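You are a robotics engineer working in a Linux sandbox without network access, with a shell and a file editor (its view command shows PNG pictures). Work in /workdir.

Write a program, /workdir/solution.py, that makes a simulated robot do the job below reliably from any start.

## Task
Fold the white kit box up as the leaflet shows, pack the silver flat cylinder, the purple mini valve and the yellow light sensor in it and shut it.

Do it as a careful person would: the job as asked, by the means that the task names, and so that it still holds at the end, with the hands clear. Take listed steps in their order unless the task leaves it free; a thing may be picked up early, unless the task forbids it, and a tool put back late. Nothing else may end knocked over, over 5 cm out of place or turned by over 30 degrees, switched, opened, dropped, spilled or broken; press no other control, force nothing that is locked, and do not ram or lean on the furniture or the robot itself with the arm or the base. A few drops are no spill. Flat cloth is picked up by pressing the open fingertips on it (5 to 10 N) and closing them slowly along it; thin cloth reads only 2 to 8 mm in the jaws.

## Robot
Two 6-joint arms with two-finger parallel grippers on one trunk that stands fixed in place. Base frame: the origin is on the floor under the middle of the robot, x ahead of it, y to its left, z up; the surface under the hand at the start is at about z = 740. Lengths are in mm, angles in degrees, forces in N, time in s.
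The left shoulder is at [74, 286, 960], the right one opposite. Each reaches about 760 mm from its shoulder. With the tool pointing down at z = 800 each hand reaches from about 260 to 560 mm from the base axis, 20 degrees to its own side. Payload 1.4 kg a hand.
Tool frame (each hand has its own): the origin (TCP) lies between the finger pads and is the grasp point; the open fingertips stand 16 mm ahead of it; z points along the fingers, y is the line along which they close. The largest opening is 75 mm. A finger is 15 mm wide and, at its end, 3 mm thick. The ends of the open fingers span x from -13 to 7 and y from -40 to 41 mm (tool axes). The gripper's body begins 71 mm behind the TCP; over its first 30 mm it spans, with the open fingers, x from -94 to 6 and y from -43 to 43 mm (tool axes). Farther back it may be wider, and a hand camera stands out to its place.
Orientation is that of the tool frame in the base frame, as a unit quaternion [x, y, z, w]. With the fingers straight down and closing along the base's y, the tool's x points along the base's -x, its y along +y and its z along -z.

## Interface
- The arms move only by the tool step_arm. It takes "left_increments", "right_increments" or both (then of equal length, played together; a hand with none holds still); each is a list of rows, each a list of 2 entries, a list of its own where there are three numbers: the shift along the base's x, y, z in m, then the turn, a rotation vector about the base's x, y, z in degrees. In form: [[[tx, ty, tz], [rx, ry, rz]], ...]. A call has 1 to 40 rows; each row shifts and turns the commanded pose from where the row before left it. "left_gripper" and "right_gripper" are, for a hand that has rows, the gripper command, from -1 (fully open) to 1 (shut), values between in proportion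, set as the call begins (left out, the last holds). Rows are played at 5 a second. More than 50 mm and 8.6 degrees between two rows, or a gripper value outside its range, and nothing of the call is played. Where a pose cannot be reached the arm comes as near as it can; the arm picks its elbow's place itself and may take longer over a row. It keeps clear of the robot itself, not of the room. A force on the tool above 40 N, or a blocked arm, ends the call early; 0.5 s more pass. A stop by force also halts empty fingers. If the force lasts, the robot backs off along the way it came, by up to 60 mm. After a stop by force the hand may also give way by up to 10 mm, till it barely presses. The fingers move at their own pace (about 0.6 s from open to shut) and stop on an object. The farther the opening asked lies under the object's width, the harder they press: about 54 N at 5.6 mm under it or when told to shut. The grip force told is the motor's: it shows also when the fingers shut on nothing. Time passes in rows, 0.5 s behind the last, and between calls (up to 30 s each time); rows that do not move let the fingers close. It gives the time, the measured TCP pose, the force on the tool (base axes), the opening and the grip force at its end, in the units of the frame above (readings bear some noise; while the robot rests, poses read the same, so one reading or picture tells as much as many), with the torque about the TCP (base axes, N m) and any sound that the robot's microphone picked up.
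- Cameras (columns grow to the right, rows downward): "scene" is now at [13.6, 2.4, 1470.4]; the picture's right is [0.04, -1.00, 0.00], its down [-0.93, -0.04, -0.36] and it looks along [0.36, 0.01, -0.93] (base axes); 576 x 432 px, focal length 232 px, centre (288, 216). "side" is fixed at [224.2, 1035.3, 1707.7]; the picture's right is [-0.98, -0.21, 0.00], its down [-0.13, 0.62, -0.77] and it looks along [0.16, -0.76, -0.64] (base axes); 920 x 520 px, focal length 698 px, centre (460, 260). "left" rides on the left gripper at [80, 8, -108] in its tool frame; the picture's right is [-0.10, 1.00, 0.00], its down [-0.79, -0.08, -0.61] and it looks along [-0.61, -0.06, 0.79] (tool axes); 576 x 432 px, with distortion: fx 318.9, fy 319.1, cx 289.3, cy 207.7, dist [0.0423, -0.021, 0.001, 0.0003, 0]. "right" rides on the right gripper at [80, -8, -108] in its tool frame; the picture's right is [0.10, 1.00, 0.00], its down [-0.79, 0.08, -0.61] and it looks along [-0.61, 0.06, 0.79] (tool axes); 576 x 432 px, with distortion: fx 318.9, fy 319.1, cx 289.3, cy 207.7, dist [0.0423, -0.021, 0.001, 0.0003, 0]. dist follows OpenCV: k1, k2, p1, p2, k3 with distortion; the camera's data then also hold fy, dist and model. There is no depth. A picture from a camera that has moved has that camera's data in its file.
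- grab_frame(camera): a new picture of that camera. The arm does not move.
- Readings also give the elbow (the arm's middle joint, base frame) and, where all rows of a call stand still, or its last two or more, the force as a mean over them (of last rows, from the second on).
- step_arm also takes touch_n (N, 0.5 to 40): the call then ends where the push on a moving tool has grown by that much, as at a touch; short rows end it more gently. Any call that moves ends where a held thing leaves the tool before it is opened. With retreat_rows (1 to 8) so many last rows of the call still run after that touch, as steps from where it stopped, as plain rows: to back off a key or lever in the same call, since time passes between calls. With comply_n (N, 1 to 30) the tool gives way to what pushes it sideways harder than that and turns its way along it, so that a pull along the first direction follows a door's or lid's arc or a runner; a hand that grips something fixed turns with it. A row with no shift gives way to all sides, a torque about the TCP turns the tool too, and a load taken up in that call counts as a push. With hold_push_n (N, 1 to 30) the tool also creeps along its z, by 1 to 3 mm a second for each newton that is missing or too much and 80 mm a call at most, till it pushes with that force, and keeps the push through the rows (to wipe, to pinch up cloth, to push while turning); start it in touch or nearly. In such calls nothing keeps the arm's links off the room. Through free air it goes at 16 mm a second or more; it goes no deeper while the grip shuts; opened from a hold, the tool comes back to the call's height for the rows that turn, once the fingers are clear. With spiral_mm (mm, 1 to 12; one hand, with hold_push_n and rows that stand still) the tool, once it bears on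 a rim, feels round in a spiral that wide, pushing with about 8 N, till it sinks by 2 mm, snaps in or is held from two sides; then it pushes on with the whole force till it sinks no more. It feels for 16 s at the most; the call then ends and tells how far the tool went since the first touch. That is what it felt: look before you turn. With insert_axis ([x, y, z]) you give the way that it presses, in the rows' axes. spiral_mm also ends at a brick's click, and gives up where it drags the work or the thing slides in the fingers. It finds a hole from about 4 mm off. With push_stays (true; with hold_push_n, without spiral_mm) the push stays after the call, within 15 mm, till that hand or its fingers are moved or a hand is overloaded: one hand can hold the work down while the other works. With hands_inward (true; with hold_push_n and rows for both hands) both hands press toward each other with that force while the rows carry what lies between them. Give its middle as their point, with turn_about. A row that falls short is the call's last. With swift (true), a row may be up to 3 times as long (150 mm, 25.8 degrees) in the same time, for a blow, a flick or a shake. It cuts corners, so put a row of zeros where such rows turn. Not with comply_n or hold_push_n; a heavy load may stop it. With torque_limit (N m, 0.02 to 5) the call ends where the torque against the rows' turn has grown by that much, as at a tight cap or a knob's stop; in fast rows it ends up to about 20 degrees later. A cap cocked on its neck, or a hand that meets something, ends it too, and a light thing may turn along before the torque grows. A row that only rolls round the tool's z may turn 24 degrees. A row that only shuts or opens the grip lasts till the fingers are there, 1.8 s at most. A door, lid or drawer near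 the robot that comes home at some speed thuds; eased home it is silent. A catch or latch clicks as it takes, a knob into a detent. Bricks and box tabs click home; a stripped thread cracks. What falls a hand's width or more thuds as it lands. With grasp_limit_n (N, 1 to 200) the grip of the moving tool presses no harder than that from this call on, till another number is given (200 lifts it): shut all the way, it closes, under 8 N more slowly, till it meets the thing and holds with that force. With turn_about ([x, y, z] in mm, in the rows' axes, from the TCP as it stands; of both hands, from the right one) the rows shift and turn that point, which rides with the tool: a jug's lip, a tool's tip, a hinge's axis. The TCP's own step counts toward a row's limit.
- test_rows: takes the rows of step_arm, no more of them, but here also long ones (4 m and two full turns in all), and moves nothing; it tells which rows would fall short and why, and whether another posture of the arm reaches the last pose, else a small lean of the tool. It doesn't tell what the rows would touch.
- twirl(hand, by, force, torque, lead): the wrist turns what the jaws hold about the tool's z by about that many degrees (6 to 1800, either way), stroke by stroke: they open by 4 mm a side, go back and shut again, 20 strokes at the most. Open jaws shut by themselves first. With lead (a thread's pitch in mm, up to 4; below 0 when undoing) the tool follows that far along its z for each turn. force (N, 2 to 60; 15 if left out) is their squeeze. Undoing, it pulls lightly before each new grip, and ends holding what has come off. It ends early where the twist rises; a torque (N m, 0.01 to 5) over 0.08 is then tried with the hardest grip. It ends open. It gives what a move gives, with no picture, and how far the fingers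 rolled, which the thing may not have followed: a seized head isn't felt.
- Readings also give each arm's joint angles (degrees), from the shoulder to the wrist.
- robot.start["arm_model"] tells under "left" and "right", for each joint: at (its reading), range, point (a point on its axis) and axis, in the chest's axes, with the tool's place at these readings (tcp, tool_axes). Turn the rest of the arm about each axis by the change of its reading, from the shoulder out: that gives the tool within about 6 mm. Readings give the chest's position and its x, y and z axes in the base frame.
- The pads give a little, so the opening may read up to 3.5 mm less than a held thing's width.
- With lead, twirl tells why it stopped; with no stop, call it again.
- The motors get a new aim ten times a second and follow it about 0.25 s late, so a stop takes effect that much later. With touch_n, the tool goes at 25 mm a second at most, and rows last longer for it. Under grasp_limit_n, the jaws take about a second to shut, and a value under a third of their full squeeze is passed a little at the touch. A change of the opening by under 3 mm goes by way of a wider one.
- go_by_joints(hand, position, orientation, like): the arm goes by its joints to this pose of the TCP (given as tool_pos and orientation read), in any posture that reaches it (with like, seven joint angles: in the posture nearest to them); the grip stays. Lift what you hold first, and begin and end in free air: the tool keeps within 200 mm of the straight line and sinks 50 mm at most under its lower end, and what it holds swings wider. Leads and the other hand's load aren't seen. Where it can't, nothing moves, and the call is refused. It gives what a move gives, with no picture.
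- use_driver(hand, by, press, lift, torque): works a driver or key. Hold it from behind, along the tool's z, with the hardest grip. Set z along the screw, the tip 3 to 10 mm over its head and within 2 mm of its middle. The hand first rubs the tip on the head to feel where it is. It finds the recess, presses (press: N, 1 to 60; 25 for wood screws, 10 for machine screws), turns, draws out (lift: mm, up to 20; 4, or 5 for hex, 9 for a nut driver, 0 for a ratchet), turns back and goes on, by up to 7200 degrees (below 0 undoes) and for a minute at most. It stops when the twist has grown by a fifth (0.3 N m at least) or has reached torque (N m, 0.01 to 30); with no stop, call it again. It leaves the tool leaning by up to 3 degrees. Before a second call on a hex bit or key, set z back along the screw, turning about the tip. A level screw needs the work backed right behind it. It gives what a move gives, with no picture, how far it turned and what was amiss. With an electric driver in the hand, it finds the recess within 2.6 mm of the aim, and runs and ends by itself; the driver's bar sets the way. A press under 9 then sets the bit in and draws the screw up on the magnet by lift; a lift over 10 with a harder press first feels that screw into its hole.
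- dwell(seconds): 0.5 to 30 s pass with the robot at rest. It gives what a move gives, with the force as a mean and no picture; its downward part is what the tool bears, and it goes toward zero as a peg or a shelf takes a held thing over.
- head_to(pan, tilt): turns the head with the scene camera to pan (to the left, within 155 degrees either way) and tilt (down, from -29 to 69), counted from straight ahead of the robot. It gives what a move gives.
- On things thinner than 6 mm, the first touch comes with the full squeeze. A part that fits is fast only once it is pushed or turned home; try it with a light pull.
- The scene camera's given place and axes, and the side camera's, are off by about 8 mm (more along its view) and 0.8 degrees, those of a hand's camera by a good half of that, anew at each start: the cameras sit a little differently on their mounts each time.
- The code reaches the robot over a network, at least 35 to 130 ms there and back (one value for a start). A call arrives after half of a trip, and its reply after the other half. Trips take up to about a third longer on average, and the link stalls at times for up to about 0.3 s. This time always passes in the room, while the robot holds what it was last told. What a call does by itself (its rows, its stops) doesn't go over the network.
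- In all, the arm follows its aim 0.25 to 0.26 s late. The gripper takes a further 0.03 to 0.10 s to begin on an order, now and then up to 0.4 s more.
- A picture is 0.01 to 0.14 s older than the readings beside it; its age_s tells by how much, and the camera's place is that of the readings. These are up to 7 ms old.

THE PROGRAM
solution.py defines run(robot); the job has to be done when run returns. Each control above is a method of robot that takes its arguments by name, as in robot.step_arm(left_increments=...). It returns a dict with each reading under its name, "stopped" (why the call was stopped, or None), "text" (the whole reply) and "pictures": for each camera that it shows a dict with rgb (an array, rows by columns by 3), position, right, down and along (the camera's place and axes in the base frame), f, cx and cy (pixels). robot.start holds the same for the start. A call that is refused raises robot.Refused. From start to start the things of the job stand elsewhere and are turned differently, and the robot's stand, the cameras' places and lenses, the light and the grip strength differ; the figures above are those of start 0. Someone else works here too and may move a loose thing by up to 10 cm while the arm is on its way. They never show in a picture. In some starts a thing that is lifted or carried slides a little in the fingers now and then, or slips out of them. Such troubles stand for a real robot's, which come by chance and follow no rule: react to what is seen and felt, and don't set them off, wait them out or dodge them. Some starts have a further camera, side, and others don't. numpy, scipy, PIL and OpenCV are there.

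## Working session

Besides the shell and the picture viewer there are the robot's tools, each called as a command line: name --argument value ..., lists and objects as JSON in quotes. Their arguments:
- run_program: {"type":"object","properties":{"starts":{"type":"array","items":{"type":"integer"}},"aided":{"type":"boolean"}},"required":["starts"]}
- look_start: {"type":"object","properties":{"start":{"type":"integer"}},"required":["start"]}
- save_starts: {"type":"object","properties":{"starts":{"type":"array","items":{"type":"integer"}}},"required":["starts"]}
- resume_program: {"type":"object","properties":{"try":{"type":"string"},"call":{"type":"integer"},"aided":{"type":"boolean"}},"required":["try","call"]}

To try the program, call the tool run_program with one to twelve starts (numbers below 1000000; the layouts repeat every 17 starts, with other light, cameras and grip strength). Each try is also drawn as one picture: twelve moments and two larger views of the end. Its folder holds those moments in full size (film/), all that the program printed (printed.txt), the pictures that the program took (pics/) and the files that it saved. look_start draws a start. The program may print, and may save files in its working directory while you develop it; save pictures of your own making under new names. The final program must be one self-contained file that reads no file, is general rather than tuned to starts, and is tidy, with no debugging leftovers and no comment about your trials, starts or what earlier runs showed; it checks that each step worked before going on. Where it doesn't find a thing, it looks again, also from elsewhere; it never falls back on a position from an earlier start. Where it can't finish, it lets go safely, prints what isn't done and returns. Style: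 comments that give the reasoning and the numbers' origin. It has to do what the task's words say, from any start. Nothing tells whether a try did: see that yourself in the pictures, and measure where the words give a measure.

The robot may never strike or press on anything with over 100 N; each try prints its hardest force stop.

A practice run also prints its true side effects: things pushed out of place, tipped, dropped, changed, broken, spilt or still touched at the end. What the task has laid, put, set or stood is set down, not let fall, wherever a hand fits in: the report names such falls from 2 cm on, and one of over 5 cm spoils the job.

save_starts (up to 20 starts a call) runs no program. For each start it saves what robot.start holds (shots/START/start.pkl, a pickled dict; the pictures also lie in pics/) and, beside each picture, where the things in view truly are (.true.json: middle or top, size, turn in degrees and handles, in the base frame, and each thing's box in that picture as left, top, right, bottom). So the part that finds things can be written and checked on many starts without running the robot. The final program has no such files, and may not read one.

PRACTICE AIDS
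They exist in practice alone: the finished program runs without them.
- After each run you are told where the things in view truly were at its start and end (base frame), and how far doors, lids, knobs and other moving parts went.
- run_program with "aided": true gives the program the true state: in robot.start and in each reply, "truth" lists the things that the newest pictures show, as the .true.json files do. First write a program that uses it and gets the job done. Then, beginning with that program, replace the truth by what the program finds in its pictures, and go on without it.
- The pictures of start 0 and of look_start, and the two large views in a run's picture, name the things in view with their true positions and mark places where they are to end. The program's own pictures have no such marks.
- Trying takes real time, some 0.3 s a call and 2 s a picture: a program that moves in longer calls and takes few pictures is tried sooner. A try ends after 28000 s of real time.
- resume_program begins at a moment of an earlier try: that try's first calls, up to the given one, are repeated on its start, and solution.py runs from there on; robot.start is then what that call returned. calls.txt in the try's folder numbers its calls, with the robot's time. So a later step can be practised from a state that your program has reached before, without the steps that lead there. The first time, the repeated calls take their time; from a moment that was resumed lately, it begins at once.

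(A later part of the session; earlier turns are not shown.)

run_program --starts '[99,105,77,103,116,122,111,133,139,110,117,112]' --aided true

```text
start 99: the program ran to its end; ended at 1378 s after 580 calls; force stops 0; side effects: none; picture: runs/072_start99/film.png
truly, at the start (base frame, mm): white kit box middle [322.0, -9.0, 741.0], turned -138.0 degrees; silver flat cylinder middle [317.0, 239.0, 749.0], turned -30.0 degrees; white kit box inside top [323.0, -10.0, 743.0], turned -138.0 degrees; purple mini valve middle [470.0, -418.0, 749.0], turned -152.0 degrees; yellow light sensor middle [377.0, -485.0, 749.0], turned -18.0 degrees; white kit box front wall middle [251.0, 70.0, 741.0], turned to -0.0 degrees (shut 90.0, open 0.0); white kit box wall top middle [233.0, 90.0, 741.0], turned to -0.0 degrees (shut 90.0, open 0.0); white kit box inner wall middle [215.0, 110.0, 741.0], turned to 0.0 degrees (shut 90.0, open 0.0); white kit box right front ear middle [164.0, -7.0, 741.0], turned to -0.0 degrees (shut 90.0, open 0.0); white kit box right side middle [237.0, -86.0, 741.0], turned to 0.0 degrees (shut 90.0, open 0.0); white kit box left front ear middle [335.0, 149.0, 741.0], turned to -0.0 degrees (shut 90.0, open 0.0); white kit box left side middle [408.0, 69.0, 741.0], turned to 0.0 degrees (shut 90.0, open 0.0); white kit box back wall middle [393.0, -87.0, 741.0], turned to -0.0 degrees (shut 90.0, open 0.0); white kit box right back ear middle [307.0, -164.0, 741.0], turned to 0.0 degrees (shut 90.0, open 0.0); white kit box left back ear middle [478.0, -9.0, 741.0], turned to 0.0 degrees (shut 90.0, open 0.0); white kit box lid middle [461.0, -161.0, 741.0], turned to 0.0 degrees (shut 90.0, open 0.0)
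truly, at the end (base frame, mm): white kit box middle [411.0, 106.0, 741.0], turned 164.0 degrees; silver flat cylinder middle [454.0, 79.0, 752.0], turned -105.0 degrees; white kit box inside top [411.0, 104.0, 743.0], turned 164.0 degrees
truly, parts that move: white kit box front wall turns from 90 (shut) to 0 (open) degrees: -0 at the start, -0.1 to 90.7 on the way, 89.5 at the end; white kit box wall top turns from 90 (shut) to 0 (open) degrees: -0 at the start, -0.2 to 98.6 on the way, 80.7 at the end; white kit box inner wall turns from 90 (shut) to 0 (open) degrees: 0 at the start, -0.1 to 110 on the way, 98.3 at the end; white kit box right front ear turns from 90 (shut) to 0 (open) degrees: -0 at the start, -27.4 to 155 on the way, 90.5 at the end; white kit box right side turns from 90 (shut) to 0 (open) degrees: 0 at the start, 0 to 145.9 on the way, 89.5 at the end; white kit box left front ear turns from 90 (shut) to 0 (open) degrees: -0 at the start, -14.6 to 154.6 on the way, 90.5 at the end; white kit box left side turns from 90 (shut) to 0 (open) degrees: 0 at the start, 0 to 141.5 on the way, 89.5 at the end; white kit box back wall turns from 90 (shut) to 0 (open) degrees: -0 at the start, -0.6 to 90.6 on the way, 89.8 at the end

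start 105: the program ran to its end; ended at 1317 s after 574 calls; force stops 0; side effects: none; picture: runs/072_start105/film.png
truly, at the start (base frame, mm): white kit box middle [457.0, -3.0, 741.0], turned -20.0 degrees; silver flat cylinder middle [665.0, 311.0, 749.0], turned 170.0 degrees; white kit box inside top [458.0, -2.0, 743.0], turned -20.0 degrees; purple mini valve middle [536.0, -342.0, 749.0], turned -178.0 degrees; yellow light sensor middle [480.0, -275.0, 749.0], turned -21.0 degrees; white kit box left back ear middle [385.0, 135.0, 741.0], turned to 0.0 degrees (shut 90.0, open 0.0); white kit box left side middle [349.0, 37.0, 741.0], turned to 0.0 degrees (shut 90.0, open 0.0); white kit box left lid wing middle [430.0, 230.0, 741.0], turned to 0.0 degrees (shut 90.0, open 0.0); white kit box left front ear middle [312.0, -64.0, 741.0], turned to -0.0 degrees (shut 90.0, open 0.0); white kit box back wall middle [494.0, 96.0, 741.0], turned to -0.0 degrees (shut 90.0, open 0.0); white kit box lid middle [528.0, 190.0, 741.0], turned to 0.0 degrees (shut 90.0, open 0.0); white kit box front wall middle [421.0, -103.0, 741.0], turned to -0.0 degrees (shut 90.0, open 0.0); white kit box wall top middle [412.0, -128.0, 741.0], turned to -0.0 degrees (shut 90.0, open 0.0); white kit box inner wall middle [402.0, -154.0, 741.0], turned to 0.0 degrees (shut 90.0, open 0.0); white kit box right back ear middle [602.0, 56.0, 741.0], turned to 0.0 degrees (shut 90.0, open 0.0); white kit box right side middle [566.0, -43.0, 741.0], turned to 0.0 degrees (shut 90.0, open 0.0)
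truly, at the end (base frame, mm): white kit box middle [408.0, -102.0, 741.0], turned 17.0 degrees
truly, parts that move: white kit box left back ear turns from 90 (shut) to 0 (open) degrees: 0 at the start, -25.6 to 155.5 on the way, 90.8 at the end; white kit box left side turns from 90 (shut) to 0 (open) degrees: 0 at the start, 0 to 145.3 on the way, 89.7 at the end; white kit box left lid wing turns from 90 (shut) to 0 (open) degrees: 0 at the start, 0 to 151 on the way, 89.4 at the end; white kit box left front ear turns from 90 (shut) to 0 (open) degrees: -0 at the start, -25.7 to 155 on the way, 89.6 at the end; white kit box back wall turns from 90 (shut) to 0 (open) degrees: -0 at the start, -0.7 to 90.5 on the way, 87.5 at the end; white kit box lid turns from 90 (shut) to 0 (open) degrees: 0 at the start, -1.4 to 95 on the way, 94.9 at the end; white kit box front wall turns from 90 (shut) to 0 (open) degrees: -0 at the start, -0.1 to 90.6 on the way, 89.4 at the end; white kit box wall top turns from 90 (shut) to 0 (open) degrees: -0 at the start, -0.1 to 98 on the way, 83.1 at the end

start 77: the program ran to its end; ended at 1415 s after 611 calls; force stops 0; side effects: none; picture: runs/072_start77/film.png
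truly, at the start (base frame, mm): white kit box middle [349.0, -75.0, 741.0], turned 2.0 degrees; silver flat cylinder middle [301.0, 320.0, 749.0], turned -109.0 degrees; white kit box inside top [349.0, -74.0, 743.0], turned 2.0 degrees; purple mini valve middle [376.0, -560.0, 749.0], turned -61.0 degrees; yellow light sensor middle [538.0, -286.0, 749.0], turned 55.0 degrees; white kit box left back ear middle [230.0, 26.0, 741.0], turned to 0.0 degrees (shut 90.0, open 0.0); white kit box inner wall middle [354.0, -235.0, 741.0], turned to 0.0 degrees (shut 90.0, open 0.0); white kit box back wall middle [346.0, 30.0, 741.0], turned to -0.0 degrees (shut 90.0, open 0.0); white kit box left side middle [233.0, -79.0, 741.0], turned to 0.0 degrees (shut 90.0, open 0.0); white kit box wall top middle [353.0, -209.0, 741.0], turned to -0.0 degrees (shut 90.0, open 0.0); white kit box front wall middle [352.0, -181.0, 741.0], turned to -0.0 degrees (shut 90.0, open 0.0); white kit box left lid wing middle [237.0, 131.0, 741.0], turned to 0.0 degrees (shut 90.0, open 0.0); white kit box left front ear middle [237.0, -186.0, 741.0], turned to -0.0 degrees (shut 90.0, open 0.0); white kit box lid middle [343.0, 131.0, 741.0], turned to 0.0 degrees (shut 90.0, open 0.0); white kit box right front ear middle [468.0, -179.0, 741.0], turned to -0.0 degrees (shut 90.0, open 0.0); white kit box right back ear middle [461.0, 33.0, 741.0], turned to 0.0 degrees (shut 90.0, open 0.0)
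truly, at the end (base frame, mm): white kit box middle [407.0, -98.0, 741.0], turned 16.0 degrees; white kit box inside top [406.0, -96.0, 743.0], turned 16.0 degrees
truly, parts that move: white kit box left back ear turns from 90 (shut) to 0 (open) degrees: 0 at the start, -27.9 to 155.2 on the way, 89.8 at the end; white kit box inner wall turns from 90 (shut) to 0 (open) degrees: 0 at the start, -0.1 to 110.1 on the way, 98.5 at the end; white kit box back wall turns from 90 (shut) to 0 (open) degrees: -0 at the start, -0.6 to 90.5 on the way, 87.6 at the end; white kit box left side turns from 90 (shut) to 0 (open) degrees: 0 at the start, 0 to 146.7 on the way, 89.7 at the end; white kit box wall top turns from 90 (shut) to 0 (open) degrees: -0 at the start, -0.2 to 98.1 on the way, 80.6 at the end; white kit box front wall turns from 90 (shut) to 0 (open) degrees: -0 at the start, -0.1 to 90.6 on the way, 89.5 at the end; white kit box left lid wing turns from 90 (shut) to 0 (open) degrees: 0 at the start, 0 to 151.1 on the way, 90.3 at the end; white kit box left front ear turns from 90 (shut) to 0 (open) degrees: -0 at the start, -28 to 155 on the way, 90 at the end

start 103: the program ran to its end; ended at 1351 s after 620 calls; force stops 0; side effects: none; picture: runs/072_start103/film.png
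truly, at the start (base frame, mm): white kit box middle [361.0, -165.0, 741.0], turned 17.0 degrees; silver flat cylinder middle [340.0, 213.0, 749.0], turned -105.0 degrees; white kit box inside top [361.0, -163.0, 743.0], turned 17.0 degrees; purple mini valve middle [221.0, -440.0, 749.0], turned -33.0 degrees; yellow light sensor middle [432.0, -480.0, 749.0], turned 3.0 degrees; white kit box back wall middle [331.0, -63.0, 741.0], turned to -0.0 degrees (shut 90.0, open 0.0); white kit box lid middle [302.0, 33.0, 741.0], turned to 0.0 degrees (shut 90.0, open 0.0); white kit box left lid wing middle [200.0, 5.0, 741.0], turned to 0.0 degrees (shut 90.0, open 0.0); white kit box left back ear middle [220.0, -97.0, 741.0], turned to 0.0 degrees (shut 90.0, open 0.0); white kit box lid flap middle [274.0, 125.0, 741.0], turned to 0.0 degrees (shut 90.0, open 0.0); white kit box right lid wing middle [402.0, 66.0, 741.0], turned to 0.0 degrees (shut 90.0, open 0.0); white kit box left side middle [251.0, -198.0, 741.0], turned to 0.0 degrees (shut 90.0, open 0.0); white kit box right back ear middle [441.0, -30.0, 741.0], turned to 0.0 degrees (shut 90.0, open 0.0); white kit box left front ear middle [282.0, -301.0, 741.0], turned to -0.0 degrees (shut 90.0, open 0.0); white kit box right side middle [472.0, -131.0, 741.0], turned to 0.0 degrees (shut 90.0, open 0.0); white kit box front wall middle [392.0, -266.0, 741.0], turned to -0.0 degrees (shut 90.0, open 0.0)
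truly, at the end (base frame, mm): white kit box middle [422.0, -113.0, 741.0], turned 17.0 degrees
truly, parts that move: white kit box back wall turns from 90 (shut) to 0 (open) degrees: -0 at the start, -0.9 to 90.6 on the way, 87.5 at the end; white kit box lid turns from 90 (shut) to 0 (open) degrees: 0 at the start, -2.1 to 95 on the way, 94.9 at the end; white kit box left lid wing turns from 90 (shut) to 0 (open) degrees: 0 at the start, 0 to 150.9 on the way, 89.1 at the end; white kit box left back ear turns from 90 (shut) to 0 (open) degrees: 0 at the start, -30.2 to 155 on the way, 90.7 at the end; white kit box lid flap turns from 90 (shut) to 0 (open) degrees: 0 at the start, -51.4 to 105 on the way, 84.7 at the end; white kit box right lid wing turns from 90 (shut) to 0 (open) degrees: 0 at the start, -0.4 to 150.7 on the way, 90.1 at the end; white kit box left side turns from 90 (shut) to 0 (open) degrees: 0 at the start, 0 to 147.2 on the way, 89.7 at the end; white kit box right back ear turns from 90 (shut) to 0 (open) degrees: 0 at the start, -16.2 to 154.7 on the way, 89.5 at the end

start 116: the program ran to its end; ended at 1357 s after 601 calls; force stops 0; side effects: none; picture: runs/072_start116/film.png
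truly, at the start (base frame, mm): white kit box middle [322.0, -9.0, 741.0], turned -138.0 degrees; silver flat cylinder middle [317.0, 239.0, 749.0], turned -30.0 degrees; white kit box inside top [323.0, -10.0, 743.0], turned -138.0 degrees; purple mini valve middle [470.0, -418.0, 749.0], turned -152.0 degrees; yellow light sensor middle [377.0, -485.0, 749.0], turned -18.0 degrees; white kit box front wall middle [251.0, 70.0, 741.0], turned to -0.0 degrees (shut 90.0, open 0.0); white kit box wall top middle [233.0, 90.0, 741.0], turned to -0.0 degrees (shut 90.0, open 0.0); white kit box right side middle [237.0, -86.0, 741.0], turned to 0.0 degrees (shut 90.0, open 0.0); white kit box inner wall middle [215.0, 110.0, 741.0], turned to 0.0 degrees (shut 90.0, open 0.0); white kit box right front ear middle [164.0, -7.0, 741.0], turned to -0.0 degrees (shut 90.0, open 0.0); white kit box left side middle [408.0, 69.0, 741.0], turned to 0.0 degrees (shut 90.0, open 0.0); white kit box left front ear middle [335.0, 149.0, 741.0], turned to -0.0 degrees (shut 90.0, open 0.0); white kit box back wall middle [393.0, -87.0, 741.0], turned to -0.0 degrees (shut 90.0, open 0.0); white kit box right back ear middle [307.0, -164.0, 741.0], turned to 0.0 degrees (shut 90.0, open 0.0); white kit box left back ear middle [478.0, -9.0, 741.0], turned to 0.0 degrees (shut 90.0, open 0.0); white kit box lid middle [461.0, -161.0, 741.0], turned to 0.0 degrees (shut 90.0, open 0.0)
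truly, at the end (base frame, mm): white kit box middle [409.0, 109.0, 741.0], turned 163.0 degrees; silver flat cylinder middle [451.0, 81.0, 752.0], turned -106.0 degrees; white kit box inside top [409.0, 107.0, 743.0], turned 163.0 degrees
truly, parts that move: white kit box front wall turns from 90 (shut) to 0 (open) degrees: -0 at the start, -0 to 90.7 on the way, 89.5 at the end; white kit box wall top turns from 90 (shut) to 0 (open) degrees: -0 at the start, -0.1 to 98.4 on the way, 81.4 at the end; white kit box right side turns from 90 (shut) to 0 (open) degrees: 0 at the start, 0 to 146.7 on the way, 89.7 at the end; white kit box inner wall turns from 90 (shut) to 0 (open) degrees: 0 at the start, -0.1 to 109 on the way, 97.7 at the end; white kit box right front ear turns from 90 (shut) to 0 (open) degrees: -0 at the start, -28 to 155.5 on the way, 89.6 at the end; white kit box left side turns from 90 (shut) to 0 (open) degrees: 0 at the start, 0 to 141.2 on the way, 89.7 at the end; white kit box left front ear turns from 90 (shut) to 0 (open) degrees: -0 at the start, -13.9 to 154.6 on the way, 89.6 at the end; white kit box back wall turns from 90 (shut) to 0 (open) degrees: -0 at the start, -0.7 to 90.6 on the way, 87.6 at the end

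start 122: the program ran to its end; ended at 1369 s after 581 calls; force stops 0; side effects: none; picture: runs/072_start122/film.png
truly, at the start (base frame, mm): white kit box middle [457.0, -3.0, 741.0], turned -20.0 degrees; silver flat cylinder middle [665.0, 311.0, 749.0], turned 170.0 degrees; white kit box inside top [458.0, -2.0, 743.0], turned -20.0 degrees; purple mini valve middle [536.0, -342.0, 749.0], turned -178.0 degrees; yellow light sensor middle [480.0, -275.0, 749.0], turned -21.0 degrees; white kit box inner wall middle [402.0, -154.0, 741.0], turned to 0.0 degrees (shut 90.0, open 0.0); white kit box wall top middle [412.0, -128.0, 741.0], turned to -0.0 degrees (shut 90.0, open 0.0); white kit box front wall middle [421.0, -103.0, 741.0], turned to -0.0 degrees (shut 90.0, open 0.0); white kit box left front ear middle [312.0, -64.0, 741.0], turned to -0.0 degrees (shut 90.0, open 0.0); white kit box left side middle [349.0, 37.0, 741.0], turned to 0.0 degrees (shut 90.0, open 0.0); white kit box right front ear middle [529.0, -144.0, 741.0], turned to -0.0 degrees (shut 90.0, open 0.0); white kit box left back ear middle [385.0, 135.0, 741.0], turned to 0.0 degrees (shut 90.0, open 0.0); white kit box right side middle [566.0, -43.0, 741.0], turned to 0.0 degrees (shut 90.0, open 0.0); white kit box back wall middle [494.0, 96.0, 741.0], turned to -0.0 degrees (shut 90.0, open 0.0); white kit box left lid wing middle [430.0, 230.0, 741.0], turned to 0.0 degrees (shut 90.0, open 0.0); white kit box lid middle [528.0, 190.0, 741.0], turned to 0.0 degrees (shut 90.0, open 0.0)
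truly, at the end (base frame, mm): white kit box middle [408.0, -100.0, 741.0], turned 16.0 degrees
truly, parts that move: white kit box inner wall turns from 90 (shut) to 0 (open) degrees: 0 at the start, -0.1 to 110.3 on the way, 95.6 at the end; white kit box wall top turns from 90 (shut) to 0 (open) degrees: -0 at the start, -0.1 to 98 on the way, 83.5 at the end; white kit box front wall turns from 90 (shut) to 0 (open) degrees: -0 at the start, -0.1 to 90.5 on the way, 89.4 at the end; white kit box left front ear turns from 90 (shut) to 0 (open) degrees: -0 at the start, -28.3 to 154.8 on the way, 89.6 at the end; white kit box left side turns from 90 (shut) to 0 (open) degrees: 0 at the start, 0 to 146.8 on the way, 89.6 at the end; white kit box right front ear turns from 90 (shut) to 0 (open) degrees: -0 at the start, -25.3 to 154.5 on the way, 89.6 at the end; white kit box left back ear turns from 90 (shut) to 0 (open) degrees: 0 at the start, -28.3 to 155.3 on the way, 90 at the end; white kit box right side turns from 90 (shut) to 0 (open) degrees: 0 at the start, 0 to 145.2 on the way, 89.6 at the end

start 111: the program ran to its end; ended at 1381 s after 620 calls; force stops 0; side effects: none; picture: runs/072_start111/film.png
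truly, at the start (base frame, mm): white kit box middle [349.0, -75.0, 741.0], turned 2.0 degrees; silver flat cylinder middle [301.0, 320.0, 749.0], turned -109.0 degrees; white kit box inside top [349.0, -74.0, 743.0], turned 2.0 degrees; purple mini valve middle [376.0, -560.0, 749.0], turned -61.0 degrees; yellow light sensor middle [538.0, -286.0, 749.0], turned 55.0 degrees; white kit box inner wall middle [354.0, -235.0, 741.0], turned to 0.0 degrees (shut 90.0, open 0.0); white kit box wall top middle [353.0, -209.0, 741.0], turned to -0.0 degrees (shut 90.0, open 0.0); white kit box left front ear middle [237.0, -186.0, 741.0], turned to -0.0 degrees (shut 90.0, open 0.0); white kit box front wall middle [352.0, -181.0, 741.0], turned to -0.0 degrees (shut 90.0, open 0.0); white kit box lid flap middle [340.0, 227.0, 741.0], turned to 0.0 degrees (shut 90.0, open 0.0); white kit box left side middle [233.0, -79.0, 741.0], turned to 0.0 degrees (shut 90.0, open 0.0); white kit box right front ear middle [468.0, -179.0, 741.0], turned to -0.0 degrees (shut 90.0, open 0.0); white kit box right lid wing middle [448.0, 137.0, 741.0], turned to 0.0 degrees (shut 90.0, open 0.0); white kit box lid middle [343.0, 131.0, 741.0], turned to 0.0 degrees (shut 90.0, open 0.0); white kit box right side middle [465.0, -72.0, 741.0], turned to 0.0 degrees (shut 90.0, open 0.0); white kit box left lid wing middle [237.0, 131.0, 741.0], turned to 0.0 degrees (shut 90.0, open 0.0)
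truly, at the end (base frame, mm): white kit box middle [412.0, -102.0, 741.0], turned 17.0 degrees
truly, parts that move: white kit box inner wall turns from 90 (shut) to 0 (open) degrees: 0 at the start, -0.8 to 108.9 on the way, 94.8 at the end; white kit box wall top turns from 90 (shut) to 0 (open) degrees: -0 at the start, -1.2 to 97.8 on the way, 84.3 at the end; white kit box left front ear turns from 90 (shut) to 0 (open) degrees: -0 at the start, -26 to 155.2 on the way, 89.6 at the end; white kit box front wall turns from 90 (shut) to 0 (open) degrees: -0 at the start, -0.1 to 90.5 on the way, 89.4 at the end; white kit box lid flap turns from 90 (shut) to 0 (open) degrees: 0 at the start, -52.1 to 114.6 on the way, 114.6 at the end; white kit box left side turns from 90 (shut) to 0 (open) degrees: 0 at the start, 0 to 145.5 on the way, 89.5 at the end; white kit box right front ear turns from 90 (shut) to 0 (open) degrees: -0 at the start, -17.8 to 154.1 on the way, 89.7 at the end; white kit box right lid wing turns from 90 (shut) to 0 (open) degrees: 0 at the start, -0.7 to 151.4 on the way, 90.3 at the end

start 133: the program ran to its end; ended at 1424 s after 614 calls; force stops 0; side effects: none; picture: runs/072_start133/film.png
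truly, at the start (base frame, mm): white kit box middle [322.0, -9.0, 741.0], turned -138.0 degrees; silver flat cylinder middle [317.0, 239.0, 749.0], turned -30.0 degrees; white kit box inside top [323.0, -10.0, 743.0], turned -138.0 degrees; purple mini valve middle [470.0, -418.0, 749.0], turned -152.0 degrees; yellow light sensor middle [377.0, -485.0, 749.0], turned -18.0 degrees; white kit box front wall middle [251.0, 70.0, 741.0], turned to -0.0 degrees (shut 90.0, open 0.0); white kit box wall top middle [233.0, 90.0, 741.0], turned to -0.0 degrees (shut 90.0, open 0.0); white kit box right lid wing middle [385.0, -234.0, 741.0], turned to 0.0 degrees (shut 90.0, open 0.0); white kit box right back ear middle [307.0, -164.0, 741.0], turned to 0.0 degrees (shut 90.0, open 0.0); white kit box inner wall middle [215.0, 110.0, 741.0], turned to 0.0 degrees (shut 90.0, open 0.0); white kit box left front ear middle [335.0, 149.0, 741.0], turned to -0.0 degrees (shut 90.0, open 0.0); white kit box right front ear middle [164.0, -7.0, 741.0], turned to -0.0 degrees (shut 90.0, open 0.0); white kit box left side middle [408.0, 69.0, 741.0], turned to 0.0 degrees (shut 90.0, open 0.0); white kit box right side middle [237.0, -86.0, 741.0], turned to 0.0 degrees (shut 90.0, open 0.0); white kit box lid middle [461.0, -161.0, 741.0], turned to 0.0 degrees (shut 90.0, open 0.0); white kit box back wall middle [393.0, -87.0, 741.0], turned to -0.0 degrees (shut 90.0, open 0.0)
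truly, at the end (base frame, mm): white kit box middle [413.0, 124.0, 741.0], turned 165.0 degrees; silver flat cylinder middle [460.0, 119.0, 752.0], turned -99.0 degrees; white kit box inside top [412.0, 123.0, 743.0], turned 165.0 degrees
truly, parts that move: white kit box front wall turns from 90 (shut) to 0 (open) degrees: -0 at the start, -0.1 to 90.5 on the way, 89.5 at the end; white kit box wall top turns from 90 (shut) to 0 (open) degrees: -0 at the start, -0.2 to 98 on the way, 82.3 at the end; white kit box right lid wing turns from 90 (shut) to 0 (open) degrees: 0 at the start, 0 to 151.9 on the way, 90.5 at the end; white kit box right back ear turns from 90 (shut) to 0 (open) degrees: 0 at the start, -23.8 to 154.8 on the way, 89.7 at the end; white kit box inner wall turns from 90 (shut) to 0 (open) degrees: 0 at the start, 0 to 109 on the way, 96.7 at the end; white kit box left front ear turns from 90 (shut) to 0 (open) degrees: -0 at the start, -14.7 to 154.7 on the way, 89.6 at the end; white kit box right front ear turns from 90 (shut) to 0 (open) degrees: -0 at the start, -23.9 to 155 on the way, 89.6 at the end; white kit box left side turns from 90 (shut) to 0 (open) degrees: 0 at the start, 0 to 141.6 on the way, 89.7 at the end

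start 139: the program ran to its end; ended at 1357 s after 595 calls; force stops 1, the hardest at 40 N; side effects: none; picture: runs/072_start139/film.png
truly, at the start (base frame, mm): white kit box middle [457.0, -3.0, 741.0], turned -20.0 degrees; silver flat cylinder middle [665.0, 311.0, 749.0], turned 170.0 degrees; white kit box inside top [458.0, -2.0, 743.0], turned -20.0 degrees; purple mini valve middle [536.0, -342.0, 749.0], turned -178.0 degrees; yellow light sensor middle [480.0, -275.0, 749.0], turned -21.0 degrees; white kit box inner wall middle [402.0, -154.0, 741.0], turned to 0.0 degrees (shut 90.0, open 0.0); white kit box wall top middle [412.0, -128.0, 741.0], turned to -0.0 degrees (shut 90.0, open 0.0); white kit box front wall middle [421.0, -103.0, 741.0], turned to -0.0 degrees (shut 90.0, open 0.0); white kit box left front ear middle [312.0, -64.0, 741.0], turned to -0.0 degrees (shut 90.0, open 0.0); white kit box right front ear middle [529.0, -144.0, 741.0], turned to -0.0 degrees (shut 90.0, open 0.0); white kit box left side middle [349.0, 37.0, 741.0], turned to 0.0 degrees (shut 90.0, open 0.0); white kit box left back ear middle [385.0, 135.0, 741.0], turned to 0.0 degrees (shut 90.0, open 0.0); white kit box right side middle [566.0, -43.0, 741.0], turned to 0.0 degrees (shut 90.0, open 0.0); white kit box left lid wing middle [430.0, 230.0, 741.0], turned to 0.0 degrees (shut 90.0, open 0.0); white kit box back wall middle [494.0, 96.0, 741.0], turned to -0.0 degrees (shut 90.0, open 0.0); white kit box lid middle [528.0, 190.0, 741.0], turned to 0.0 degrees (shut 90.0, open 0.0)
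truly, at the end (base frame, mm): white kit box middle [410.0, -102.0, 741.0], turned 17.0 degrees
truly, parts that move: white kit box inner wall turns from 90 (shut) to 0 (open) degrees: 0 at the start, -0.1 to 108.6 on the way, 96.7 at the end; white kit box wall top turns from 90 (shut) to 0 (open) degrees: -0 at the start, -0.1 to 98.2 on the way, 82.3 at the end; white kit box front wall turns from 90 (shut) to 0 (open) degrees: -0 at the start, -0.1 to 90.6 on the way, 89.5 at the end; white kit box left front ear turns from 90 (shut) to 0 (open) degrees: -0 at the start, -25.9 to 155.4 on the way, 89.6 at the end; white kit box right front ear turns from 90 (shut) to 0 (open) degrees: -0 at the start, -19.1 to 154.3 on the way, 90.1 at the end; white kit box left side turns from 90 (shut) to 0 (open) degrees: 0 at the start, 0 to 145.4 on the way, 89.7 at the end; white kit box left back ear turns from 90 (shut) to 0 (open) degrees: 0 at the start, -25.8 to 155.8 on the way, 89.7 at the end; white kit box right side turns from 90 (shut) to 0 (open) degrees: 0 at the start, 0 to 142.9 on the way, 89.7 at the end

start 110: the program ran to its end; ended at 1316 s after 577 calls; force stops 0; side effects: none; picture: runs/072_start110/film.png
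truly, at the start (base frame, mm): white kit box middle [514.0, 21.0, 741.0], turned 19.0 degrees; silver flat cylinder middle [426.0, 498.0, 749.0], turned 175.0 degrees; white kit box inside top [513.0, 23.0, 743.0], turned 19.0 degrees; purple mini valve middle [614.0, -292.0, 749.0], turned 3.0 degrees; yellow light sensor middle [417.0, -302.0, 749.0], turned 24.0 degrees; white kit box left lid wing middle [346.0, 185.0, 741.0], turned to 0.0 degrees (shut 90.0, open 0.0); white kit box left back ear middle [370.0, 83.0, 741.0], turned to 0.0 degrees (shut 90.0, open 0.0); white kit box lid middle [446.0, 216.0, 741.0], turned to 0.0 degrees (shut 90.0, open 0.0); white kit box left front ear middle [439.0, -118.0, 741.0], turned to -0.0 degrees (shut 90.0, open 0.0); white kit box back wall middle [479.0, 121.0, 741.0], turned to -0.0 degrees (shut 90.0, open 0.0); white kit box left side middle [404.0, -17.0, 741.0], turned to 0.0 degrees (shut 90.0, open 0.0); white kit box lid flap middle [415.0, 307.0, 741.0], turned to 0.0 degrees (shut 90.0, open 0.0); white kit box right lid wing middle [545.0, 253.0, 741.0], turned to 0.0 degrees (shut 90.0, open 0.0); white kit box right back ear middle [588.0, 158.0, 741.0], turned to 0.0 degrees (shut 90.0, open 0.0); white kit box front wall middle [548.0, -79.0, 741.0], turned to -0.0 degrees (shut 90.0, open 0.0); white kit box wall top middle [557.0, -105.0, 741.0], turned to -0.0 degrees (shut 90.0, open 0.0)
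truly, at the end (base frame, mm): white kit box middle [410.0, -99.0, 741.0], turned 17.0 degrees
truly, parts that move: white kit box left lid wing turns from 90 (shut) to 0 (open) degrees: 0 at the start, 0 to 151.4 on the way, 89.4 at the end; white kit box left back ear turns from 90 (shut) to 0 (open) degrees: 0 at the start, -27.8 to 155.2 on the way, 89.6 at the end; white kit box lid turns from 90 (shut) to 0 (open) degrees: 0 at the start, -2.1 to 92.4 on the way, 92.4 at the end; white kit box left front ear turns from 90 (shut) to 0 (open) degrees: -0 at the start, -27.9 to 155.5 on the way, 89.6 at the end; white kit box back wall turns from 90 (shut) to 0 (open) degrees: -0 at the start, -0.7 to 90.6 on the way, 90 at the end; white kit box left side turns from 90 (shut) to 0 (open) degrees: 0 at the start, 0 to 146.1 on the way, 89.4 at the end; white kit box lid flap turns from 90 (shut) to 0 (open) degrees: 0 at the start, -51.9 to 114.6 on the way, 114.6 at the end; white kit box right lid wing turns from 90 (shut) to 0 (open) degrees: 0 at the start, -0.4 to 150.6 on the way, 89.4 at the end

start 117: the program ran to its end; ended at 1099 s after 470 calls; force stops 1, the hardest at 40 N; side effects: none; picture: runs/072_start117/film.png
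truly, at the start (base frame, mm): white kit box middle [437.0, -46.0, 741.0], turned -165.0 degrees; silver flat cylinder middle [268.0, 185.0, 749.0], turned 145.0 degrees; white kit box inside top [437.0, -48.0, 743.0], turned -165.0 degrees; purple mini valve middle [398.0, -374.0, 749.0], turned 160.0 degrees; yellow light sensor middle [263.0, -436.0, 749.0], turned -113.0 degrees; white kit box right front ear middle [298.0, 29.0, 741.0], turned to -0.0 degrees (shut 90.0, open 0.0); white kit box right side middle [325.0, -75.0, 741.0], turned to 0.0 degrees (shut 90.0, open 0.0); white kit box front wall middle [410.0, 57.0, 741.0], turned to -0.0 degrees (shut 90.0, open 0.0); white kit box wall top middle [403.0, 83.0, 741.0], turned to -0.0 degrees (shut 90.0, open 0.0); white kit box inner wall middle [396.0, 109.0, 741.0], turned to 0.0 degrees (shut 90.0, open 0.0); white kit box right lid wing middle [387.0, -275.0, 741.0], turned to 0.0 degrees (shut 90.0, open 0.0); white kit box right back ear middle [351.0, -177.0, 741.0], turned to 0.0 degrees (shut 90.0, open 0.0); white kit box back wall middle [463.0, -148.0, 741.0], turned to -0.0 degrees (shut 90.0, open 0.0); white kit box lid middle [488.0, -246.0, 741.0], turned to 0.0 degrees (shut 90.0, open 0.0); white kit box left front ear middle [521.0, 87.0, 741.0], turned to -0.0 degrees (shut 90.0, open 0.0); white kit box lid flap middle [512.0, -339.0, 741.0], turned to 0.0 degrees (shut 90.0, open 0.0)
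truly, at the end (base frame, mm): white kit box middle [370.0, 66.0, 741.0], turned -179.0 degrees; silver flat cylinder middle [358.0, 359.0, 749.0], turned -168.0 degrees; white kit box inside top [370.0, 65.0, 743.0], turned -179.0 degrees; purple mini valve middle [379.0, -417.0, 749.0], turned 160.0 degrees; yellow light sensor middle [263.0, -436.0, 749.0], turned -113.0 degrees
truly, parts that move: white kit box right front ear turns from 90 (shut) to 0 (open) degrees: -0 at the start, -25 to 155.5 on the way, 93.1 at the end; white kit box right side turns from 90 (shut) to 0 (open) degrees: 0 at the start, 0 to 145.1 on the way, 86.3 at the end; white kit box front wall turns from 90 (shut) to 0 (open) degrees: -0 at the start, -0.2 to 90.5 on the way, 21 at the end; white kit box wall top turns from 90 (shut) to 0 (open) degrees: -0 at the start, -1.2 to 97.8 on the way, 39.1 at the end; white kit box inner wall turns from 90 (shut) to 0 (open) degrees: 0 at the start, -0.8 to 110.7 on the way, 62 at the end; white kit box right lid wing turns from 90 (shut) to 0 (open) degrees: 0 at the start, 0 to 4.4 on the way, 0.8 at the end; white kit box right back ear turns from 90 (shut) to 0 (open) degrees: 0 at the start, -24.9 to 155.4 on the way, 90.5 at the end; white kit box back wall turns from 90 (shut) to 0 (open) degrees: -0 at the start, -0.6 to 24.6 on the way, 3.9 at the end

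start 112: the program ran to its end; ended at 1244 s after 552 calls; force stops 0; side effects: none; picture: runs/072_start112/film.png
truly, at the start (base frame, mm): white kit box middle [361.0, -88.0, 741.0], turned 20.0 degrees; silver flat cylinder middle [465.0, 328.0, 749.0], turned -55.0 degrees; white kit box inside top [360.0, -86.0, 743.0], turned 20.0 degrees; purple mini valve middle [432.0, -361.0, 749.0], turned -96.0 degrees; yellow light sensor middle [320.0, -408.0, 749.0], turned 22.0 degrees; white kit box lid middle [290.0, 106.0, 741.0], turned to 0.0 degrees (shut 90.0, open 0.0); white kit box inner wall middle [416.0, -238.0, 741.0], turned to 0.0 degrees (shut 90.0, open 0.0); white kit box back wall middle [324.0, 12.0, 741.0], turned to -0.0 degrees (shut 90.0, open 0.0); white kit box left lid wing middle [190.0, 73.0, 741.0], turned to 0.0 degrees (shut 90.0, open 0.0); white kit box wall top middle [406.0, -213.0, 741.0], turned to -0.0 degrees (shut 90.0, open 0.0); white kit box left front ear middle [289.0, -228.0, 741.0], turned to -0.0 degrees (shut 90.0, open 0.0); white kit box front wall middle [397.0, -187.0, 741.0], turned to -0.0 degrees (shut 90.0, open 0.0); white kit box left back ear middle [216.0, -28.0, 741.0], turned to 0.0 degrees (shut 90.0, open 0.0); white kit box lid flap middle [257.0, 196.0, 741.0], turned to 0.0 degrees (shut 90.0, open 0.0); white kit box right lid wing middle [388.0, 145.0, 741.0], turned to 0.0 degrees (shut 90.0, open 0.0); white kit box right back ear middle [433.0, 51.0, 741.0], turned to 0.0 degrees (shut 90.0, open 0.0)
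truly, at the end (base frame, mm): white kit box middle [410.0, -104.0, 741.0], turned 16.0 degrees
truly, parts that move: white kit box lid turns from 90 (shut) to 0 (open) degrees: 0 at the start, -1.9 to 93.3 on the way, 93.3 at the end; white kit box inner wall turns from 90 (shut) to 0 (open) degrees: 0 at the start, 0 to 109 on the way, 97.3 at the end; white kit box back wall turns from 90 (shut) to 0 (open) degrees: -0 at the start, -0.8 to 90.6 on the way, 89.2 at the end; white kit box left lid wing turns from 90 (shut) to 0 (open) degrees: 0 at the start, 0 to 150.3 on the way, 89.8 at the end; white kit box wall top turns from 90 (shut) to 0 (open) degrees: -0 at the start, -0.1 to 98.5 on the way, 81.8 at the end; white kit box left front ear turns from 90 (shut) to 0 (open) degrees: -0 at the start, -27.2 to 155.1 on the way, 89.6 at the end; white kit box front wall turns from 90 (shut) to 0 (open) degrees: -0 at the start, -0.1 to 90.7 on the way, 89.5 at the end; white kit box left back ear turns from 90 (shut) to 0 (open) degrees: 0 at the start, -27.1 to 155 on the way, 90 at the end
```

```bash
cd /workdir; ./ends 072; for r in 110 111; do echo == $r; awk -v a=25 -v b=25 '/^STEP/{on=($2>=a && $2<=b)} on' runs/072_start$r/log.txt | cut -c1-200 | sed 's/shut\///' | tail -48 | head -32; done
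```

```text
072_start103: 2 6 14  | back  back=88   lid=95   flap=85  
072_start105: 2 3  | back  back=88   lid=95  flap=85  
072_start110: 2 3  | back  back=90   lid=92  flap=115  
072_start111: 2 2 14  | back  back=90  lid=93   flap=115 
072_start112:  | back  back=90  lid=93   flap=115  
072_start116: 2 3  | back  back=89  lid=94   flap=86  
072_start117: 2 2 3 16 16 16  | back  back=4   lid=0   flap=0  Not done: locking the inner wall, and all that comes after it.
    16 roll_front stopped in row 2 (right hand): the force on the tool passed its limit at 40 N (the reading
072_start122: 2 3  | back  back=90  lid=94   flap=114  
072_start133: 2 3 3  | back  back=87   lid=95   flap=85  
072_start139: 2 3  | back  back=87   lid=95   flap=112  
    14 loosen_front stopped in row 5 (right hand): the force on the tool passed its limit at 40 N (the reading
072_start77: 2 2 9  | back  back=88   lid=95  flap=114 
072_start99: 2 3  | back  back=90  lid=92  flap=115  
== 110
 493 tuck_flap:2161 l[10 17 101] e[0 -4 3] F[0 0 -3] g0 ft 9 13 other [-11 -74 54] room 44 lid=53
 494 tuck_flap:2161 r[-9 -131 119] e[1 3 -2] F[0 -1 -1] g0 ft 8 4 other [11 17 102] room 62 
 495 tuck_flap:2161 l[10 10 92] e[0 -4 2] F[0 -1 -3] g0 ft 8 3 other [-9 -131 120] room 24 lid=61
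 496 tuck_flap:2161 r[0 -104 160] e[0 1 0] F[0 0 0] g60 ft 7 3 other [10 11 91] room 62 
 497 tuck_flap:2161 r[0 -100 126] e[0 1 1] F[0 0 -3] g60 ft 8 3 other [10 11 91] room 62 
 501 tuck_flap:2161 r[-2 -97 100] e[-2 2 -2] F[0 0 -2] g60 ft 6 4 other [9 15 84] room 62 lid=65
 505 tuck_flap:2161 l[-2 122 88] e[-2 2 -2] F[0 1 2] g0 ft 7 2 other [-1 -97 101] room 25 
 509 tuck_flap:2161 l[-1 123 48] e[-1 3 -2] F[1 -2 -2] g50 ft 4 3 other [-1 -97 100] room 25 
 510 tuck_flap:2161 l[-1 99 15] e[-1 3 -1] F[1 -2 -2] g50 ft 6 3 other [-1 -97 100] room 25 
 514 tuck_flap:2161 l[2 94 18] e[2 -2 2] F[1 -3 -5] g50 ft 6 3 other [-1 -97 99] room 25 
 515 tuck_flap:2161 l[0 98 15] e[0 2 -1] F[0 -2 -4] g50 ft 4 4 other [-1 -97 99] room 25 
 516 tuck_flap:2161 l[0 98 16] e[0 2 0] F[1 -3 -5] g50 ft 7 3 other [-1 -97 99] room 25 
 517 tuck_flap:2161 l[-1 91 11] e[-1 3 0] F[1 -2 -3] g50 ft 6 3 other [-1 -97 99] room 25 
 521 tuck_flap:2161 l[0 91 10] e[0 3 -1] F[1 -4 -7] g50 ft 6 3 other [-1 -97 99] room 25 
 522 tuck_flap:2161 l[0 89 11] e[0 1 0] F[0 -1 -2] g50 ft 7 3 other [-1 -97 99] room 25 
 523 tuck_flap:2161 l[-1 89 9] e[-1 1 2] F[0 -4 -19] g50 ft 21 3 other [-1 -97 99] room 25 
 527 tuck_flap:2161 r[-1 -84 89] e[-1 0 0] F[0 1 -3] g60 ft 20 4 other [-1 89 9] room 58 box=(409,-98,16,1) back=87 lid=71
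 531 tuck_flap:2161 r[0 -54 83] e[0 6 -1] F[0 8 -3] g60 ft 22 15 other [0 89 10] room 58 box=(409,-98,17,1) valve=(451,-90,108,12) sensor=(367,-118,107,12) back=85 flap=115 lid=73 back_ear-=89 ba
 535 tuck_flap:2161 r[1 -58 61] e[1 5 2] F[0 9 -4] g60 ft 22 10 other [-1 90 9] room 58 box=(409,-97,17,1) cylinder=(409,-92,108,12) valve=(451,-89,108,12) sensor=(367,-117,107,12) lid=81
 539 tuck_flap:2161 r[1 -57 65] e[0 3 7] F[0 2 -10] g61 ft 22 12 other [-1 90 9] room 58 lid=79
 543 tuck_flap:2161 r[1 3 65] e[0 0 -2] F[1 -3 1] g75 ft 21 7 other [-1 90 9] room 58 back=90 wing-=89
 547 tuck_flap:2161 r[1 0 59] e[0 -3 -2] F[0 -1 -4] g75 ft 22 8 other [-1 90 9] room 58 lid=84
 551 tuck_flap:2161 r[1 -2 48] e[1 -5 -3] F[0 1 -7] g75 ft 22 9 other [-1 90 9] room 58 lid=92
 555 tuck_flap:2161 r[1 2 118] e[1 -2 -2] F[0 0 -1] g75 ft 21 3 other [-1 90 9] room 58 
 556 tuck_flap:2161 l[1 89 119] e[1 1 -1] F[0 -1 -1] g50 ft 4 3 other [2 1 119] room 19 box=(410,-99,17,1) cylinder=(410,-94,108,12) valve=(452,-91,108,12) sensor=(368,-119,107,12)
 557 parts_show:2162 l[1 93 242] e[1 1 -1] F[-1 1 1] g50 ft 5 4 
 558 parts_show:2162 l[-96 733 233] e[-1 -2 3] F[0 0 -3] g75 ft 7 3 
 559 parts_show:2162 r[-95 -50 245] e[2 -1 2] F[0 0 -3] g75 ft 7 7 
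 560 parts_show:2162 r[-418 -369 231] e[3 1 1] F[0 0 -1] g75 ft 5 7 
 562 PART purple mini valve None (452, -91, 108, 12)
 562 PART yellow light sensor None (368, -119, 107, 12)
 563 feel_lid:2164 r[2 -44 92] e[2 1 2] F[0 0 -3] g0 ft 5 6 
== 111
 536 tuck_flap:2161 l[9 219 81] e[-1 0 -1] F[1 -1 1] g0 ft 5 14 other [-12 -72 52] room 45 
 537 tuck_flap:2161 l[12 48 124] e[2 -6 5] F[0 -1 -2] g0 ft 8 13 other [-13 -72 52] room 45 lid=28 back=89
 538 tuck_flap:2161 l[11 16 99] e[1 -4 0] F[0 0 -2] g0 ft 10 13 other [-13 -72 52] room 45 lid=54
 539 tuck_flap:2161 r[-10 -134 120] e[0 0 -1] F[0 0 -1] g0 ft 9 3 other [11 16 98] room 61 
 540 tuck_flap:2161 l[11 10 89] e[1 -4 0] F[-1 0 -2] g0 ft 9 4 other [-10 -133 120] room 22 lid=62
 541 tuck_flap:2161 r[0 -107 160] e[0 -2 0] F[0 0 1] g60 ft 9 4 other [11 10 88] room 58 
 542 tuck_flap:2161 r[0 -102 126] e[0 -1 1] F[0 0 -2] g60 ft 9 3 other [12 10 88] room 58 
 546 tuck_flap:2161 r[-1 -100 100] e[-1 -1 -2] F[0 0 -1] g60 ft 7 3 other [11 13 82] room 58 cylinder=(357,-96,106,12) lid=66
 550 tuck_flap:2161 l[-2 120 86] e[-2 0 -4] F[0 1 2] g0 ft 7 3 other [-1 -100 99] room 23 
 554 tuck_flap:2161 l[-1 122 47] e[-1 2 -3] F[0 0 0] g50 ft 4 4 other [-1 -100 99] room 23 
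 555 tuck_flap:2161 l[-1 99 13] e[-1 3 -3] F[0 -1 -1] g50 ft 6 3 other [-1 -99 99] room 23 
 559 tuck_flap:2161 l[-1 96 14] e[-1 0 -2] F[0 0 1] g50 ft 5 4 other [-1 -99 99] room 23 
 560 tuck_flap:2161 l[1 94 17] e[1 -2 1] F[0 -1 0] g50 ft 4 3 other [-1 -99 99] room 23 
 561 tuck_flap:2161 l[1 95 17] e[1 -1 1] F[0 -1 -1] g50 ft 5 4 other [-1 -99 99] room 23 
 562 tuck_flap:2161 l[0 88 10] e[0 0 -1] F[0 -1 -1] g50 ft 6 4 other [-1 -99 98] room 23 
 566 tuck_flap:2161 l[3 90 9] e[3 2 2] F[0 -5 -19] g49 ft 22 3 other [0 -99 98] room 23 
 570 tuck_flap:2161 r[-1 -84 89] e[-1 0 0] F[0 1 -2] g60 ft 22 5 other [3 89 9] room 62 box=(411,-101,17,1) sensor=(406,-96,107,12) lid=71
 574 tuck_flap:2161 r[0 -55 82] e[0 4 -2] F[0 8 -1] g61 ft 23 14 other [3 89 9] room 62 cylinder=(358,-96,107,12) valve=(452,-91,107,12) sensor=(407,-95,107,12) back=86 flap=115
 578 tuck_flap:2161 r[1 -58 61] e[1 5 3] F[0 9 -3] g61 ft 23 9 other [3 89 9] room 62 box=(411,-100,17,1) cylinder=(358,-95,107,12) valve=(451,-91,107,12) lid=80
 582 tuck_flap:2161 r[0 -58 65] e[0 3 7] F[1 2 -5] g61 ft 23 12 other [3 89 9] room 62 
 586 tuck_flap:2161 r[0 -2 64] e[0 -4 -3] F[0 -1 -3] g75 ft 23 8 other [3 89 9] room 62 box=(411,-101,17,1) cylinder=(358,-96,107,12) valve=(452,-91,107,12) back=90
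 590 tuck_flap:2161 r[1 -3 56] e[0 -5 -5] F[0 -1 -2] g75 ft 23 8 other [3 89 9] room 62 cylinder=(358,-96,106,12) sensor=(407,-96,107,12) lid=88
 594 tuck_flap:2161 r[1 -5 48] e[0 -7 -3] F[0 1 -6] g75 ft 22 9 other [3 89 9] room 62 lid=93 side+=90
 598 tuck_flap:2161 r[-1 -2 117] e[-1 -3 -3] F[0 0 1] g75 ft 23 4 other [3 89 9] room 62 
 599 tuck_flap:2161 l[1 89 117] e[1 1 -3] F[0 0 1] g50 ft 4 4 other [-1 -2 118] room 17 box=(412,-102,17,1) cylinder=(358,-97,106,12) valve=(452,-92,107,12) sensor=(407,-97,107,12)
 600 parts_show:2162 l[1 92 241] e[1 1 -2] F[-1 1 2] g50 ft 4 3 
 601 parts_show:2162 l[-98 735 227] e[-1 -1 -3] F[1 1 4] g75 ft 7 4 
 602 parts_show:2162 r[-118 -55 245] e[0 -3 1] F[0 1 0] g75 ft 8 6 
 603 parts_show:2162 r[-424 -368 234] e[0 0 4] F[0 0 -2] g75 ft 6 4 
 605 PART purple mini valve None (452, -92, 107, 12)
 605 PART yellow light sensor None (407, -97, 107, 12)
 606 feel_lid:2164 r[-2 -46 90] e[-2 -1 0] F[0 0 0] g0 ft 6 8 
```

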